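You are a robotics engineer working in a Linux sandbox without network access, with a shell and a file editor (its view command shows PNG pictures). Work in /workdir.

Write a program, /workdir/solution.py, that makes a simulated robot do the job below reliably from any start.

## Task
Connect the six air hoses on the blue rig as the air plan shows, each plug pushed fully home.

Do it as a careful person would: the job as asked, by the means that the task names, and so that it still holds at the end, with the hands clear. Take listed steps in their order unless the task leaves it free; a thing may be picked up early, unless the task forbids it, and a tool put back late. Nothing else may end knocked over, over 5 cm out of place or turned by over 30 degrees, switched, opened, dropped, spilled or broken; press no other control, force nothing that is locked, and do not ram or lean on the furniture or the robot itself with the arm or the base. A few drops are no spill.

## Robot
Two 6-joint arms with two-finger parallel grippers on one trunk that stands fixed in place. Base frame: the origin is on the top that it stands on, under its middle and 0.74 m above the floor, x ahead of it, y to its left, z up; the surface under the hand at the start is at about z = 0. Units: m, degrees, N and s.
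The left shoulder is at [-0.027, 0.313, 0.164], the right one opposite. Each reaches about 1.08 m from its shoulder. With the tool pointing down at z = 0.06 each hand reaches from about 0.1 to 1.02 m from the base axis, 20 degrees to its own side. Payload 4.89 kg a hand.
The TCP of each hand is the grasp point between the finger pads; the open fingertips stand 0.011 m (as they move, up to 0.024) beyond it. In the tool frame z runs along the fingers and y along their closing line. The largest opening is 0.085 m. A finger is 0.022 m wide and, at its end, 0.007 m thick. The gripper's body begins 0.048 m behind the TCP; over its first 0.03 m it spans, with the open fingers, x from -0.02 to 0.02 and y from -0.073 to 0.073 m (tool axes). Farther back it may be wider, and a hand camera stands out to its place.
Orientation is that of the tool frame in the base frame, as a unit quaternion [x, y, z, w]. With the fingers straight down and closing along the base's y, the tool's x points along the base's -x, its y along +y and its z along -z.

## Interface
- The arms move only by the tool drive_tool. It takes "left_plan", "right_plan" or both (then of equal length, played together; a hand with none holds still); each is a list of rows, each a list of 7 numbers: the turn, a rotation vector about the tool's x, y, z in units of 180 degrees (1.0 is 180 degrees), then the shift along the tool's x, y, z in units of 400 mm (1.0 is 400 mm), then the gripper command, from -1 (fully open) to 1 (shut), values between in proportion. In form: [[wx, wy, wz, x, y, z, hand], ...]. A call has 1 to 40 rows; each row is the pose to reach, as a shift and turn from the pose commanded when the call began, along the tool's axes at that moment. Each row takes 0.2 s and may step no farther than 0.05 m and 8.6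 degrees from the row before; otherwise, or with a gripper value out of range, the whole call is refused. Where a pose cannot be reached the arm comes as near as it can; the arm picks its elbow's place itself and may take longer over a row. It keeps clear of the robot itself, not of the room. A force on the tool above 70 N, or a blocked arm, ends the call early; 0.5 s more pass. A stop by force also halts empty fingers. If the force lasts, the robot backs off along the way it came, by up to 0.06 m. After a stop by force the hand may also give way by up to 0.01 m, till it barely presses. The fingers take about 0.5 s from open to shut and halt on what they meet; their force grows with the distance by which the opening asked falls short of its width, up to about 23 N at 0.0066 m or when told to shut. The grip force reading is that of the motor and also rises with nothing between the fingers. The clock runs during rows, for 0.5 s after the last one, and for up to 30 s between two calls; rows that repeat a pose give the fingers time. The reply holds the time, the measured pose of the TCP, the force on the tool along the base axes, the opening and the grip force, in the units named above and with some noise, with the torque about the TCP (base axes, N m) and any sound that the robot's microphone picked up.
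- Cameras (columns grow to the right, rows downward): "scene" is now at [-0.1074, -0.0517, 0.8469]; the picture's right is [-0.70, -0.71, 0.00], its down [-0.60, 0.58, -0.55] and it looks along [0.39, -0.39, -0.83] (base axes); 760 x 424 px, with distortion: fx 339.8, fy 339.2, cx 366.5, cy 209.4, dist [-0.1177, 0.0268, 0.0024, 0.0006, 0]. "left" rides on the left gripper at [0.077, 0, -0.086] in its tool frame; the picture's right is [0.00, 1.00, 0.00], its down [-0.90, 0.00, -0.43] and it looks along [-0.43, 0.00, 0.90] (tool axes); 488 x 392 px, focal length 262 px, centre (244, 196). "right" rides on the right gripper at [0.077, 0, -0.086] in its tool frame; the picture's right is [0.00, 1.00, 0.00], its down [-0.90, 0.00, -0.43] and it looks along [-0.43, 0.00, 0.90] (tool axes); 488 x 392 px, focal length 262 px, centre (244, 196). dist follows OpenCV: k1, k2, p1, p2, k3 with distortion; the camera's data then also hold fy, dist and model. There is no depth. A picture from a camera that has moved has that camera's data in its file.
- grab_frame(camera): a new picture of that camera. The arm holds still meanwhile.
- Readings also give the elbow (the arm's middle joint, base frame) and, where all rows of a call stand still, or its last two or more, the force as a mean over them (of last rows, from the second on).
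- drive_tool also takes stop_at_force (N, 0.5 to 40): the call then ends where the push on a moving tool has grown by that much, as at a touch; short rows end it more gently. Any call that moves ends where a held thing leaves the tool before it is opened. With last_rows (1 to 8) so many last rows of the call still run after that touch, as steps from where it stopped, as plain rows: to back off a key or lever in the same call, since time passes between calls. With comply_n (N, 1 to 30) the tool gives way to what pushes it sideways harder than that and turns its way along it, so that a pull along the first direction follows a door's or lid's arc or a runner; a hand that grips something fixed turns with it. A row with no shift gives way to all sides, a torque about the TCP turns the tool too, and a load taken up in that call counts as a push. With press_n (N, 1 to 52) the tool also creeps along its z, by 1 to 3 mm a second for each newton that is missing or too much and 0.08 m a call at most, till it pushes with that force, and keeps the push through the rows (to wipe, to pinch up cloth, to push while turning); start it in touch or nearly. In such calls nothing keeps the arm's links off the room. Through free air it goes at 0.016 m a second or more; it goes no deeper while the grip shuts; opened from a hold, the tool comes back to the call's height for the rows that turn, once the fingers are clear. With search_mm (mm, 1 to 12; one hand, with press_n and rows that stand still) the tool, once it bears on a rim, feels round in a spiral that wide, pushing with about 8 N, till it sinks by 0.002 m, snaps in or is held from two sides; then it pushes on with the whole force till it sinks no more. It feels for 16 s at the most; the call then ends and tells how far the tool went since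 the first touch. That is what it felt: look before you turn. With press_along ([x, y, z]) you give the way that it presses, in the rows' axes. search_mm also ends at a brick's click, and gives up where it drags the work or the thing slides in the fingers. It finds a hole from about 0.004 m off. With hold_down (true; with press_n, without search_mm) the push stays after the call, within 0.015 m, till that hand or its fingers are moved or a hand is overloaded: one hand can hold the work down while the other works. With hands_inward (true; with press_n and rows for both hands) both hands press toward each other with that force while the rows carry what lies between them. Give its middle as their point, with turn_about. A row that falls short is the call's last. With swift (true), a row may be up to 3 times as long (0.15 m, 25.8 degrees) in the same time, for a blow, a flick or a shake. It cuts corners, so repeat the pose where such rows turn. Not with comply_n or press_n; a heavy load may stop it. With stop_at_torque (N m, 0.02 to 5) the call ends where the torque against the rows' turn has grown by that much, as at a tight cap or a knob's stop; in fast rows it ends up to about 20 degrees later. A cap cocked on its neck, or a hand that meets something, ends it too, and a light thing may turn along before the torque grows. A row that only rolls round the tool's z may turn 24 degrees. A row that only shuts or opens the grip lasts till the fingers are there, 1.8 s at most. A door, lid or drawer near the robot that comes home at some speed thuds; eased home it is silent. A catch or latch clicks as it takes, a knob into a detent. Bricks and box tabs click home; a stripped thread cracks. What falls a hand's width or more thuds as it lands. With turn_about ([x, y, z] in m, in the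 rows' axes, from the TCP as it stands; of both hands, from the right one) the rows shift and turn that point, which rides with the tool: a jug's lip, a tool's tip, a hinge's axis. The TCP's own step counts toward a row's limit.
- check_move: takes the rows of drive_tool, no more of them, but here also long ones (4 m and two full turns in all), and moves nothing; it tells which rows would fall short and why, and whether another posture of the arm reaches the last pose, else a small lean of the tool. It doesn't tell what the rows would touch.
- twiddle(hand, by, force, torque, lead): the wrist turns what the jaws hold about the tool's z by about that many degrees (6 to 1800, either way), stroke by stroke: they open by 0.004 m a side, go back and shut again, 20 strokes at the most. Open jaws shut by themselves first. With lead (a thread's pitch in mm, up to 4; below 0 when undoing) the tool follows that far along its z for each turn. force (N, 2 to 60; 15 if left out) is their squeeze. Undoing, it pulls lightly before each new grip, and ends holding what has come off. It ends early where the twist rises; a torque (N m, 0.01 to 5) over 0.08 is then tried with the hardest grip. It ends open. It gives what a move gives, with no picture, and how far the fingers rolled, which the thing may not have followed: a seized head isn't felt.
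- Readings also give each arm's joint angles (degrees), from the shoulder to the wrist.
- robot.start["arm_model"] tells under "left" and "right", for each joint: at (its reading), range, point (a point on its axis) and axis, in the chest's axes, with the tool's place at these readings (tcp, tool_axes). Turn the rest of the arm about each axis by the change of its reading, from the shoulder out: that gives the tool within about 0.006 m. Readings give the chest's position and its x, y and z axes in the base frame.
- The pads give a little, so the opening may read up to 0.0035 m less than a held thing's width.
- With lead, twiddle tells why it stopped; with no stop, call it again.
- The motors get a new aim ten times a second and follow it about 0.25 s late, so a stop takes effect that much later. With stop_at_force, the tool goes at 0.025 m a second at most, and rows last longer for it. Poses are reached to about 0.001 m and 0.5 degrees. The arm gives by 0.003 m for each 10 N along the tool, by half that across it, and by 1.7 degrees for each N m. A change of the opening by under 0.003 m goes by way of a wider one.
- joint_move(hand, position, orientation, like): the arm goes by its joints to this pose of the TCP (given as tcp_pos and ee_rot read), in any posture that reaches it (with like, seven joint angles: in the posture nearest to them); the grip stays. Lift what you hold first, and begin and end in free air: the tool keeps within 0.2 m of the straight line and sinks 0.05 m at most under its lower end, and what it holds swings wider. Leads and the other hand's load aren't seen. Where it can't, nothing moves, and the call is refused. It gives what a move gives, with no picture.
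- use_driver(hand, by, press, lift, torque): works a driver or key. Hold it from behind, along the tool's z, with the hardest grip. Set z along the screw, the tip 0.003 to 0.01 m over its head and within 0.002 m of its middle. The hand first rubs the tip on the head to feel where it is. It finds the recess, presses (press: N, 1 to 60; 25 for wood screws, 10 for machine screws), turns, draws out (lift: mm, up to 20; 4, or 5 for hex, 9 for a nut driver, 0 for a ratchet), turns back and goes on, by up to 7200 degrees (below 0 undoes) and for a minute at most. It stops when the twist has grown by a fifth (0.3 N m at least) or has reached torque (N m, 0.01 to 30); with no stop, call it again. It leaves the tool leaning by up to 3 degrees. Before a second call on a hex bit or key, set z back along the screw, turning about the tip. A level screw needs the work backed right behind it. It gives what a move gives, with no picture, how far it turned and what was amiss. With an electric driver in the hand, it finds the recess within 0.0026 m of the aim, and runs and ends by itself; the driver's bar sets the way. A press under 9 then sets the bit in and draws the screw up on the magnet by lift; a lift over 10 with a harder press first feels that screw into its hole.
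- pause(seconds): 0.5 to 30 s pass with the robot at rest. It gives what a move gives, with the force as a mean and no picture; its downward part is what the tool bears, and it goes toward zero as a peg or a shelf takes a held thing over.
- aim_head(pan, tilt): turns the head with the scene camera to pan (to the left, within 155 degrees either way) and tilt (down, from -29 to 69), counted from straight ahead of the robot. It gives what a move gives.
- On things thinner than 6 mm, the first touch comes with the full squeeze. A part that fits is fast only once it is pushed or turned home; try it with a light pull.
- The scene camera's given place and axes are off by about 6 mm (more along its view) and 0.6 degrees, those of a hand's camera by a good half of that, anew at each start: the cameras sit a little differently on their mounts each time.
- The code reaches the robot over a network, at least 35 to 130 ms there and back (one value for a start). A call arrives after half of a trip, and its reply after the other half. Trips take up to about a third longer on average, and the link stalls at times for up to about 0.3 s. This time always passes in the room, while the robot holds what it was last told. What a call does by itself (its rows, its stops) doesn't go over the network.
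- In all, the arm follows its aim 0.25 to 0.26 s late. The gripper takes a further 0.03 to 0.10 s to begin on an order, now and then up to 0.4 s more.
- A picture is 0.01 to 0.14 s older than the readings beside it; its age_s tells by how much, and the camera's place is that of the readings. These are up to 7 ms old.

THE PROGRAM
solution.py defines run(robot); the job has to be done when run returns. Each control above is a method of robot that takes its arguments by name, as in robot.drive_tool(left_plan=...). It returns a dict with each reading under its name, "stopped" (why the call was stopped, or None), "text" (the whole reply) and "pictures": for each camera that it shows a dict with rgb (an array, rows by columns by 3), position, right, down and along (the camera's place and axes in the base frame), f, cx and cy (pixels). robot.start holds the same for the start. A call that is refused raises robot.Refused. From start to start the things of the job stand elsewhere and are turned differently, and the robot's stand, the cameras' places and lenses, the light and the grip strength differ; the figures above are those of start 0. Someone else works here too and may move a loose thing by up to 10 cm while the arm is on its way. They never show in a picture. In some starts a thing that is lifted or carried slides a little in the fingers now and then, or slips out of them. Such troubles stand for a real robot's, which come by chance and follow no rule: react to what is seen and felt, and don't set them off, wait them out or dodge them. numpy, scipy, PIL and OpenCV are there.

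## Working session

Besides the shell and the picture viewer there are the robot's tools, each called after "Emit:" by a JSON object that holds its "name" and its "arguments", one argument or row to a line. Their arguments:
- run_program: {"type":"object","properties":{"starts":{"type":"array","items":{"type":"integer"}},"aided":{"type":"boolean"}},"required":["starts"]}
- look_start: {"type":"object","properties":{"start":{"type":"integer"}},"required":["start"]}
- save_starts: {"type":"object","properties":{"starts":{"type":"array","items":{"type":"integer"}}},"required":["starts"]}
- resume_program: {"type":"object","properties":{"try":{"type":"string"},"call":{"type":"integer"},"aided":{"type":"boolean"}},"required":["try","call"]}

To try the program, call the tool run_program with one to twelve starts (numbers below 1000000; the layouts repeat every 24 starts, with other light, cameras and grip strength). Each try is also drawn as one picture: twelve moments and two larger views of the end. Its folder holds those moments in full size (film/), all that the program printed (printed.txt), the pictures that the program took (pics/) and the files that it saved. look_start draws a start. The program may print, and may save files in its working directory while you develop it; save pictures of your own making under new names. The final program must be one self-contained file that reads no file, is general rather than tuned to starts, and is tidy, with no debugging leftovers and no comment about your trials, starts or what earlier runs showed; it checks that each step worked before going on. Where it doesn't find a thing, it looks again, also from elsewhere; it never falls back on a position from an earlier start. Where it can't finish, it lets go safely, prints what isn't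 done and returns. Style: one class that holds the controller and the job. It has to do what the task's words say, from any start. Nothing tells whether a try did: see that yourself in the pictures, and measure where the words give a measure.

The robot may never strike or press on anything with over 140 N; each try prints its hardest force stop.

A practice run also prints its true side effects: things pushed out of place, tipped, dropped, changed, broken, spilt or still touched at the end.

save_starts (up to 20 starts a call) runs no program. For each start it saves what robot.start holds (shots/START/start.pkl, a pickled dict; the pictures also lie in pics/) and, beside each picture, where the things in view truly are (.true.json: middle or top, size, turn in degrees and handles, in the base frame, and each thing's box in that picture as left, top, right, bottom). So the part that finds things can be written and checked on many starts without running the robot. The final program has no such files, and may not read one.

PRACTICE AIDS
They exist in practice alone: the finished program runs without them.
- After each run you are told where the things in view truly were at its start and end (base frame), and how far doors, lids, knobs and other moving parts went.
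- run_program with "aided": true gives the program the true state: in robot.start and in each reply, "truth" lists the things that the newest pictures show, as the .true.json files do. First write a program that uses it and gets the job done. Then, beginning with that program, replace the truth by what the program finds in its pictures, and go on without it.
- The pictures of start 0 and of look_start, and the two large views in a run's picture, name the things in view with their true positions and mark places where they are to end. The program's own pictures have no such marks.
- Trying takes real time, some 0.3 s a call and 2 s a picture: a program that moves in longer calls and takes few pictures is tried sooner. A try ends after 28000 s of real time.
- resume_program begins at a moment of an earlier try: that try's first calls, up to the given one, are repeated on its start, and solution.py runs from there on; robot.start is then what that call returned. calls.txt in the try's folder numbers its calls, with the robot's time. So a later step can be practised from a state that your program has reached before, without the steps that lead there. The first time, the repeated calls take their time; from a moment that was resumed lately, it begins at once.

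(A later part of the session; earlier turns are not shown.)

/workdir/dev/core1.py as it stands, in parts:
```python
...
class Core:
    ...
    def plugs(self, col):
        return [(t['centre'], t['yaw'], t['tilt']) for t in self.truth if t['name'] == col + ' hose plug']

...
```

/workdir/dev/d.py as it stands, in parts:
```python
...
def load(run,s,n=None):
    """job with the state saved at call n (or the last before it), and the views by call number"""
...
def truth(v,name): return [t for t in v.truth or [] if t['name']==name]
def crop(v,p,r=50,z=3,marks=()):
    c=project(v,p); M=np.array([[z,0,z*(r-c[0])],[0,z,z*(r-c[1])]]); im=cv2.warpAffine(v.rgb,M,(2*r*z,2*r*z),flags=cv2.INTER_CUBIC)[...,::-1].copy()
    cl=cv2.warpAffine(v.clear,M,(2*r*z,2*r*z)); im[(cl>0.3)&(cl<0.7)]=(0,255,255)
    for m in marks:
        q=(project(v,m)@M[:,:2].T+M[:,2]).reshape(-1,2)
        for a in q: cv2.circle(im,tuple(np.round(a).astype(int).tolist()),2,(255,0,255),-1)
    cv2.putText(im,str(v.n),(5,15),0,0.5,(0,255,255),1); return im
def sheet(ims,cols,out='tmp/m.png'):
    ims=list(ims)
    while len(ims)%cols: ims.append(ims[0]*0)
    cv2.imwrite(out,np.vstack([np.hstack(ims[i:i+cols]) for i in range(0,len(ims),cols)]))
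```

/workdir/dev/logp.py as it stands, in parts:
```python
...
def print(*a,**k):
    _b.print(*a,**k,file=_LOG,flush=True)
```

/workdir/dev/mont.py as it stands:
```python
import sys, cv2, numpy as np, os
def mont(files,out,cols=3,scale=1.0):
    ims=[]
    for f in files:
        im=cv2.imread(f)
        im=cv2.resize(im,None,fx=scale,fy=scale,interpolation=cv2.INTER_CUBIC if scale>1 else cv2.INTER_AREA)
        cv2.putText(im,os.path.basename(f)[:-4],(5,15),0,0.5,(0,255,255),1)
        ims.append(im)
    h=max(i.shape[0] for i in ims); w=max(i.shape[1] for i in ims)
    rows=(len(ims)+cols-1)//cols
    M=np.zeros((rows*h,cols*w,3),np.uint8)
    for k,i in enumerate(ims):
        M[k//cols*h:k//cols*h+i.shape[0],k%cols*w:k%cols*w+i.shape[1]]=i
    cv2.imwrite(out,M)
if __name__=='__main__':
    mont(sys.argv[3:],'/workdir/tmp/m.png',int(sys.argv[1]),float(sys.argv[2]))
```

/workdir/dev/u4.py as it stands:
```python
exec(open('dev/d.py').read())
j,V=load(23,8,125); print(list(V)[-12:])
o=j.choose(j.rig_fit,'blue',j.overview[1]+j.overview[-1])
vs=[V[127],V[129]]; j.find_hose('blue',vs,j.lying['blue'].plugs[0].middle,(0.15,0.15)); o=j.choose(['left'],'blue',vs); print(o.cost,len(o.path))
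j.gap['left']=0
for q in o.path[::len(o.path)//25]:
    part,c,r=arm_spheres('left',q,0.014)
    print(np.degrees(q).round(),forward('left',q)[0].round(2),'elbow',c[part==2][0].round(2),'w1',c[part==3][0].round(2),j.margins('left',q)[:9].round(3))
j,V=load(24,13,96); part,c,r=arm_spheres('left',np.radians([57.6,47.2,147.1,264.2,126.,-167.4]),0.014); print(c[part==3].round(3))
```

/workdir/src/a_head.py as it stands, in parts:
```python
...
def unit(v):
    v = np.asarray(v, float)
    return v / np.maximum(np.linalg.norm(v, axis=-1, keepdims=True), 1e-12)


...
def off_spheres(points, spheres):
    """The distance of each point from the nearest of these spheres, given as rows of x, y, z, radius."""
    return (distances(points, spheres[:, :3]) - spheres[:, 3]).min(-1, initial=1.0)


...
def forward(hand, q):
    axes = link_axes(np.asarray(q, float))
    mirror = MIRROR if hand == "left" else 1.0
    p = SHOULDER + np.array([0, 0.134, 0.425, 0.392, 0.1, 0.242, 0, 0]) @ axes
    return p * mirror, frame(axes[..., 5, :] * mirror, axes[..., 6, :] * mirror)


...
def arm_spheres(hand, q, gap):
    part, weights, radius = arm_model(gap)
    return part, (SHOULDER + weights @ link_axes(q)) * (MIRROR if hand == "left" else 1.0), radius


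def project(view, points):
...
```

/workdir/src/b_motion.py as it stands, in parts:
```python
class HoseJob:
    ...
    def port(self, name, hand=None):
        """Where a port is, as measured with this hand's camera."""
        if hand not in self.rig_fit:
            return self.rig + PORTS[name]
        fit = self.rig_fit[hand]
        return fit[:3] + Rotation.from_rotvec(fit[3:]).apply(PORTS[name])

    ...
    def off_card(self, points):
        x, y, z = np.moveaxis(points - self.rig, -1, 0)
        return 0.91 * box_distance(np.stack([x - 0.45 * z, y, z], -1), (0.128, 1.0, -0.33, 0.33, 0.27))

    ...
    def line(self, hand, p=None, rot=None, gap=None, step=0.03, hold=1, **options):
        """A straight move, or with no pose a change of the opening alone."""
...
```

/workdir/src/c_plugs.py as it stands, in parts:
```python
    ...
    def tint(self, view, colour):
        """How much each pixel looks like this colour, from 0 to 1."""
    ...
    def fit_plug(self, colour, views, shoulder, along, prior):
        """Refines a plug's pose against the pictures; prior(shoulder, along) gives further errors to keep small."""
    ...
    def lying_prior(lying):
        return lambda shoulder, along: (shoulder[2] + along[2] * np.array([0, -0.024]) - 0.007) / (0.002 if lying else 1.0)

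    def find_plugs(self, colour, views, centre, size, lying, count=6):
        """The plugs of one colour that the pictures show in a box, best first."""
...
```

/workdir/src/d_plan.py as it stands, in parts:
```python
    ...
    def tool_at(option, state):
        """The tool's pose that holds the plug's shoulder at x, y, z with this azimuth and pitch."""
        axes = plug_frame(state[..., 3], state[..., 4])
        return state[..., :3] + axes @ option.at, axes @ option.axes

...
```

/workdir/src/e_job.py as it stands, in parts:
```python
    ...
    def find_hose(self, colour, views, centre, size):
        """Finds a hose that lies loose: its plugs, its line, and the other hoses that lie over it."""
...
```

```bash
cd /workdir; cat >> dev/u4.py <<'E'
j,V=load(23,8,125)
pts,rots=[np.vstack(x) for x in zip(forward('left',o.path),j.tool_at(o,o.arrival))]
R=Rotation.from_matrix(rots); spans=np.maximum(np.linalg.norm(np.diff(pts,axis=0),axis=1)/0.04,(R[:-1].inv()*R[1:]).magnitude()/0.14); m=np.append(0,np.cumsum(spans/0.6)); print('rows',m[-1])
for row in (52,54,55,56):
    k=np.searchsorted(m,row*m[-1]/70); q=o.path[k]; part,c,r=arm_spheres('left',q,0.014)
    dc=j.off_card(c)-r; i=dc.argmin(); dh=off_spheres(c,np.column_stack([j.hoses['green'],np.full(31,.003)]))-r; h=dh.argmin()
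    print(row,k,np.degrees(q).round(),pts[k].round(3),'card',dc[i].round(3),part[i],c[i].round(3),'hose',dh[h].round(3),part[h],c[h].round(3))
print(j.hoses['green'][15])
for v in V.values():
    t=truth(v,'air plan')
    if t: print(t); break
for v in list(V.values())[::-1]:
    t=truth(v,'green air hose')
    if t: print(v.n,t); break
E
python3 dev/u4.py | tail -9; python3 dev/mont.py 2 1 runs/023_start8/film/10*.png runs/023_start8/film/11*.png; grep -c . runs/023_start8/calls.txt
```

```text
 [0.135 0.118 0.15 ]
 [0.171 0.105 0.139]]
rows 65.87785939811388
52 50 [27. 18. 90. 56. 26. -2.] [ 0.328 -0.114  0.3  ] card 0.076 3.0 [0.516 0.054 0.37 ] hose 0.067 4.0 [ 0.36  -0.035  0.292]
54 53 [25. 17. 94. 56. 24.  2.] [ 0.336 -0.1    0.293] card 0.062 3.0 [0.515 0.08  0.355] hose 0.053 4.0 [ 0.361 -0.018  0.287]
55 55 [23. 16. 96. 58. 24.  3.] [ 0.348 -0.084  0.288] card 0.055 3.0 [0.52  0.103 0.351] hose 0.043 4.0 [ 0.37  -0.001  0.282]
56 57 [20. 15. 98. 59. 24.  4.] [ 0.36  -0.068  0.283] card 0.049 3.0 [0.524 0.126 0.347] hose 0.037 4.0 [0.378 0.016 0.278]
[0.3328 0.0359 0.2328]
144 [{'name': 'green air hose', 'centre': [0.33, 0.047, 0.168], 'corners': [[0.292, 0.06, 0.084], [0.373, 0.012, 0.1], [0.373, 0.012, 0.1], [0.307, 0.076, 0.212]], 'top_z': 0.233}]
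144
```

```bash
cd /workdir; cat > dev/u5.py <<'E'
exec(open('dev/d.py').read())
# run:start:colour:views  -> crops round the true plugs with tint maps
ims=[]
for a in sys.argv[1:]:
    run,s,c,ns=a.split(':')
    for n in map(int,ns.split(',')):
        j,V=load(int(run),int(s),n)
        if n not in V: print('no',n,list(V)); continue
        v=V[n]; T=[np.array(t['centre']) for m in sorted(V,key=lambda m:abs(m-n))[:6] for t in truth(V[m],c+' hose plug')]
        T=[t for t in T if min(np.linalg.norm(t-j.port(p)) for p in PLAN[c])>0.004]
        p=T[0]+(0,0,0.01*(T[0][2]>0.02)); ims.append(crop(v,p,48,2))
        w=SimpleNamespace(**vars(v)); w.rgb=(np.dstack([j.tint(v,'brass'),j.tint(v,c),j.tint(v,c)])*255).astype(np.uint8); ims.append(crop(w,p,48,2))
sheet(ims,8)
E
python3 dev/u5.py 23:2:black:90,92,94,96,98,101,103,106 23:21:black:92,94,96,103 23:13:black:54,56,58,65,67,69 23:8:black:72,74,76,85,87,96
```

```text
(no output)
```

View /workdir/tmp/m.png

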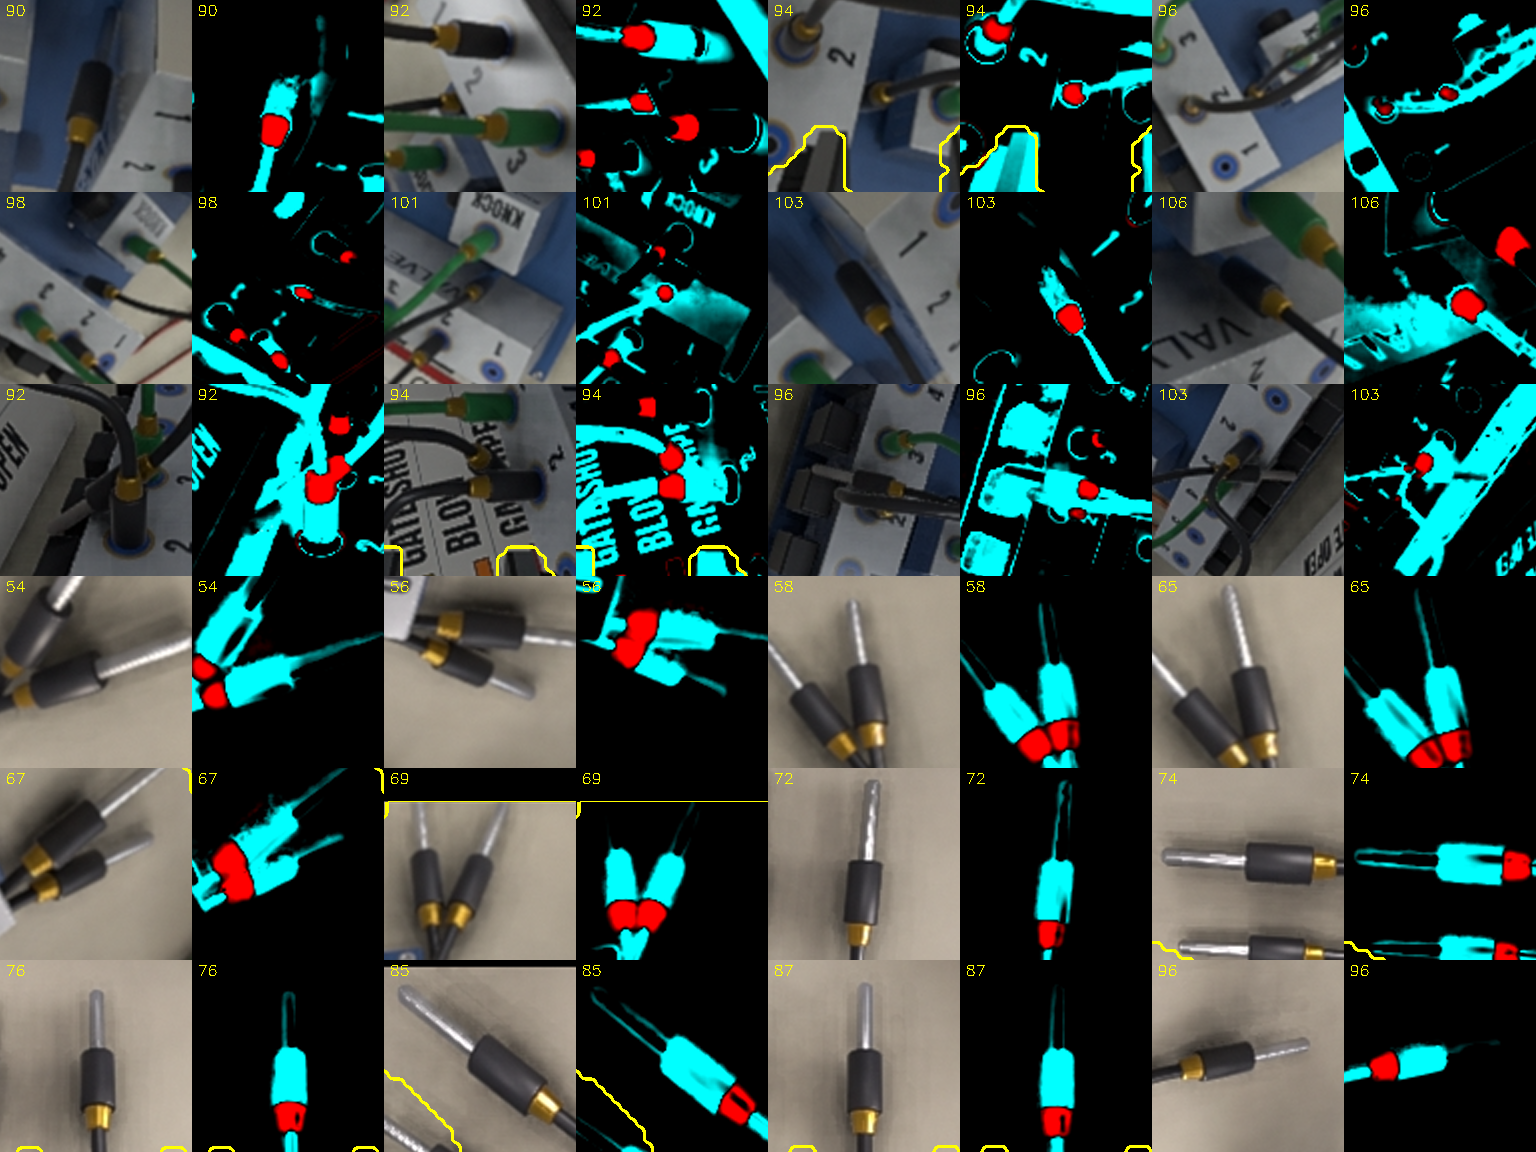

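```bash
cd /workdir; cat > dev/u6.py <<'E'
exec(open('dev/d.py').read())
ims=[]
for run,s,c,n0,ns,extra in ((23,13,'black',63,(65,67),69),(23,13,'black',74,(76,78),80),(23,8,'black',70,(72,74),76)):
    j,V=load(run,s,n0); vs=[V[n] for n in ns]; j.find_hose(c,vs,j.lying[c].plugs[0].middle,(0.15,0.15)); L=j.lying[c]
    print(L.line[::3].round(3).T, L.seen[::3].round(1), L.under)
    for n in ns+(extra,):
        im=V[n].rgb[...,::-1].copy()
        for p,sn in zip(project(V[n],L.line),L.seen): cv2.circle(im,tuple(p.round().astype(int).tolist()),2,(255,0,255) if sn>0.4 else (0,255,255),-1)
        cv2.putText(im,str(n),(5,15),0,0.5,(0,255,255),1); ims.append(im)
sheet(ims,3)
E
python3 dev/u6.py; grep -A3 "choose #67\|choose #78" runs/023_start13/log.txt | cut -c1-200;  grep -A3 "choose #74" runs/023_start8/log.txt | cut -c1-200
```

```text
[[0.116 0.138 0.161 0.185 0.208 0.232 0.249 0.244 0.224 0.2   0.18  0.164 0.148 0.126]
 [0.084 0.085 0.091 0.095 0.095 0.093 0.081 0.064 0.059 0.062 0.069 0.074 0.081 0.087]
 [0.008 0.003 0.003 0.003 0.003 0.003 0.012 0.027 0.037 0.035 0.027 0.01  0.003 0.007]] [0.  0.9 0.9 0.9 1.  0.9 0.9 0.9 0.9 0.8 0.7 0.8 0.5 0.9] []
[[0.116 0.137 0.16  0.182 0.205 0.229 0.25  0.255 0.239 0.216 0.193 0.173 0.164 0.18 ]
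 [0.085 0.084 0.089 0.095 0.097 0.094 0.086 0.069 0.061 0.065 0.07  0.07  0.071 0.065]
 [0.008 0.003 0.005 0.003 0.003 0.003 0.006 0.019 0.033 0.033 0.029 0.017 0.003 0.003]] [0.  0.9 0.9 0.8 0.9 0.9 0.9 0.9 0.9 0.9 0.7 0.7 0.9 0.7] []
[[0.14  0.163 0.185 0.201 0.216 0.234 0.244 0.243 0.226 0.206 0.191 0.178 0.164 0.144]
 [0.12  0.115 0.115 0.122 0.123 0.115 0.097 0.076 0.06  0.053 0.056 0.057 0.062 0.069]
 [0.007 0.008 0.017 0.033 0.052 0.065 0.076 0.086 0.085 0.074 0.057 0.037 0.018 0.007]] [0.  1.  0.9 0.9 0.9 0.9 0.7 0.9 0.5 0.9 0.9 0.9 0.9 0.9] []
  choose #67 black l MOVE w6 to [0.362 0.413 0.011] az187 lean25 f+1 c0.06 from63 (9 s)
   #71 left rows 8 t 220 F [-0.22, -0.29, 0.21] gap 0.0255 {'stop_at_force': 8} 
 ! take failed: the black hose was missed
 !!  the black hose was missed
--
  choose #78 black l MOVE w6 to [0.432 0.397 0.011] az162 lean0 f+1 c0.23 from25 (9 s)
   #82 left rows 8 t 259 F [0.8, 0.7, -0.4] gap 0.026 {'stop_at_force': 8} ['stopped in row 4 (left hand): the force on the tool changed ']
 ! take failed: the black hose was missed
 !!  the black hose was missed
  choose #74 black l 2 az110 lean48 f+1 c1.49 st-140 from75 (2 s)
   #78 left rows 8 t 229 F [2.39, 0.16, 3.95] gap 0.0265 {'stop_at_force': 8} 
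   #79 left rows 2 t 230 F [1.08, 0.99, 4.24] gap 0.0051  
 ! take failed: the black hose was missed
```

View /workdir/tmp/m.png

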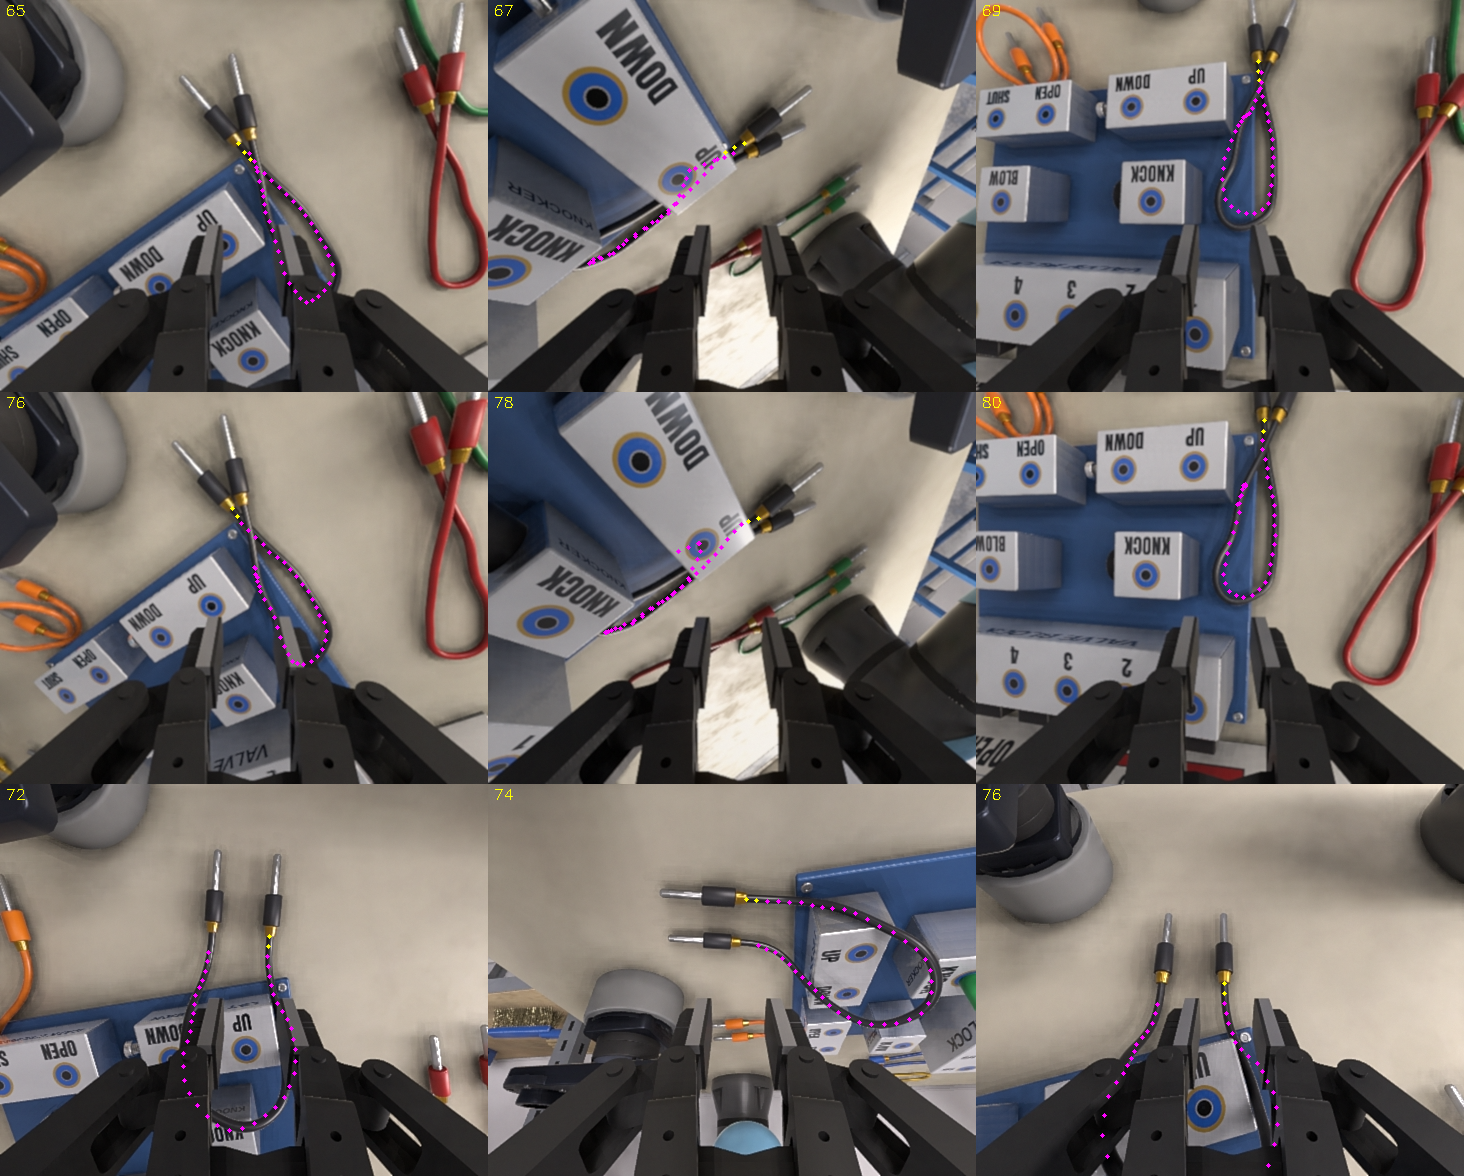

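```bash
cd /workdir; cat > dev/u7.py <<'E'
exec(open('dev/d.py').read())
for run,s,c,ns in ((23,8,'black',(72,74,76)),(23,8,'black',(83,85,87)),(23,8,'black',(94,96,98)),(23,8,'black',(123,125)),(23,13,'black',(54,56,58)),(23,13,'black',(76,78,80)),(23,2,'black',(72,74,76)),(23,21,'black',(74,76,78)),(23,8,'blue',(127,129,131)),(22,2,'yellow',(159,161,163)),(22,2,'orange',(194,196,198))):
    j,V=load(run,s,ns[0]); vs=[V[n] for n in ns if n in V]
    T=truth(vs[0],c+' hose plug')
    ps=j.find_plugs(c,vs[:2],np.array(T[0]['centre'])*LEVEL+0.007*UP,(0.08,0.08,0),True)[:2]
    print(run,s,c,'elev',[round(np.degrees(np.arcsin(unit(v.pos-ps[0].middle)[2]))) for v in vs])
    for p in ps:
        t=min(T,key=lambda t:np.linalg.norm(t['centre']-p.shoulder))
        out=[]
        for k,ly in ((2,True),(2,False),(3,True),(3,False)):
            sh,al=j.fit_plug(c,vs[:k],p.shoulder,p.along,j.lying_prior(ly)); out.append('z%.1f p%.0f'%(sh[2]*1000,np.degrees(np.arcsin(al[2]))))
        print('    true z%.0f p%d'%(t['centre'][2]*1000,t['tilt']-90),out)
E
python3 dev/u7.py
```

```text
23 8 black elev [84, 52, 64]
    true z7 p0 ['z6.2 p1', 'z6.1 p1', 'z5.8 p-1', 'z5.6 p-1']
    true z7 p0 ['z6.6 p1', 'z6.5 p1', 'z5.9 p-1', 'z5.7 p-1']
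23 8 black elev [71, 50, 63]
    true z10 p9 ['z9.4 p7', 'z9.7 p8', 'z9.1 p7', 'z9.4 p8']
    true z11 p10 ['z10.7 p10', 'z13.2 p15', 'z9.7 p8', 'z11.7 p12']
23 8 black elev [76, 48, 60]
    true z11 p10 ['z8.8 p5', 'z9.1 p6', 'z9.2 p6', 'z9.5 p7']
    true z10 p9 ['z8.5 p4', 'z8.5 p4', 'z8.0 p4', 'z8.3 p5']
23 8 black elev [78, 38]
    true z23 p30 ['z16.3 p12', 'z19.0 p18', 'z16.3 p12', 'z19.0 p18']
23 13 black elev [58, 48, 71]
    true z9 p5 ['z8.5 p1', 'z8.6 p2', 'z8.3 p1', 'z8.4 p1']
    true z7 p-4 ['z3.9 p-12', 'z3.5 p-14', 'z4.6 p-11', 'z4.4 p-12']
23 13 black elev [73, 43, 56]
    true z9 p5 ['z9.8 p4', 'z10.4 p5', 'z10.5 p6', 'z11.1 p7']
    true z7 p-4 ['z6.2 p0', 'z5.2 p-1', 'z6.7 p0', 'z6.7 p0']
23 2 black elev [81, 39, 63]
    true z7 p1 ['z7.6 p2', 'z7.7 p2', 'z7.1 p1', 'z7.2 p1']
    true z7 p0 ['z7.4 p1', 'z7.5 p1', 'z7.1 p1', 'z7.1 p1']
23 21 black elev [78, 39, 45]
    true z7 p0 ['z5.9 p-1', 'z5.8 p-1', 'z5.9 p-1', 'z5.9 p-1']
    true z7 p0 ['z6.4 p0', 'z6.4 p0', 'z6.3 p-1', 'z6.2 p-1']
23 8 blue elev [84, 48, 57]
    true z7 p0 ['z6.0 p-0', 'z5.9 p-0', 'z5.8 p-1', 'z5.7 p-1']
    true z7 p0 ['z6.4 p1', 'z6.4 p1', 'z6.0 p-1', 'z5.8 p-1']
22 2 yellow elev [81, 41, 27]
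    true z7 p0 ['z7.5 p2', 'z7.6 p2', 'z7.1 p1', 'z7.0 p1']
    true z7 p0 ['z7.2 p1', 'z7.3 p1', 'z7.0 p1', 'z7.0 p1']
22 2 orange elev [81, 37, 46]
    true z7 p0 ['z6.7 p-1', 'z6.7 p-1', 'z6.7 p-1', 'z6.7 p-1']
    true z7 p0 ['z6.5 p-1', 'z6.5 p-1', 'z6.6 p-1', 'z6.6 p-1']
```

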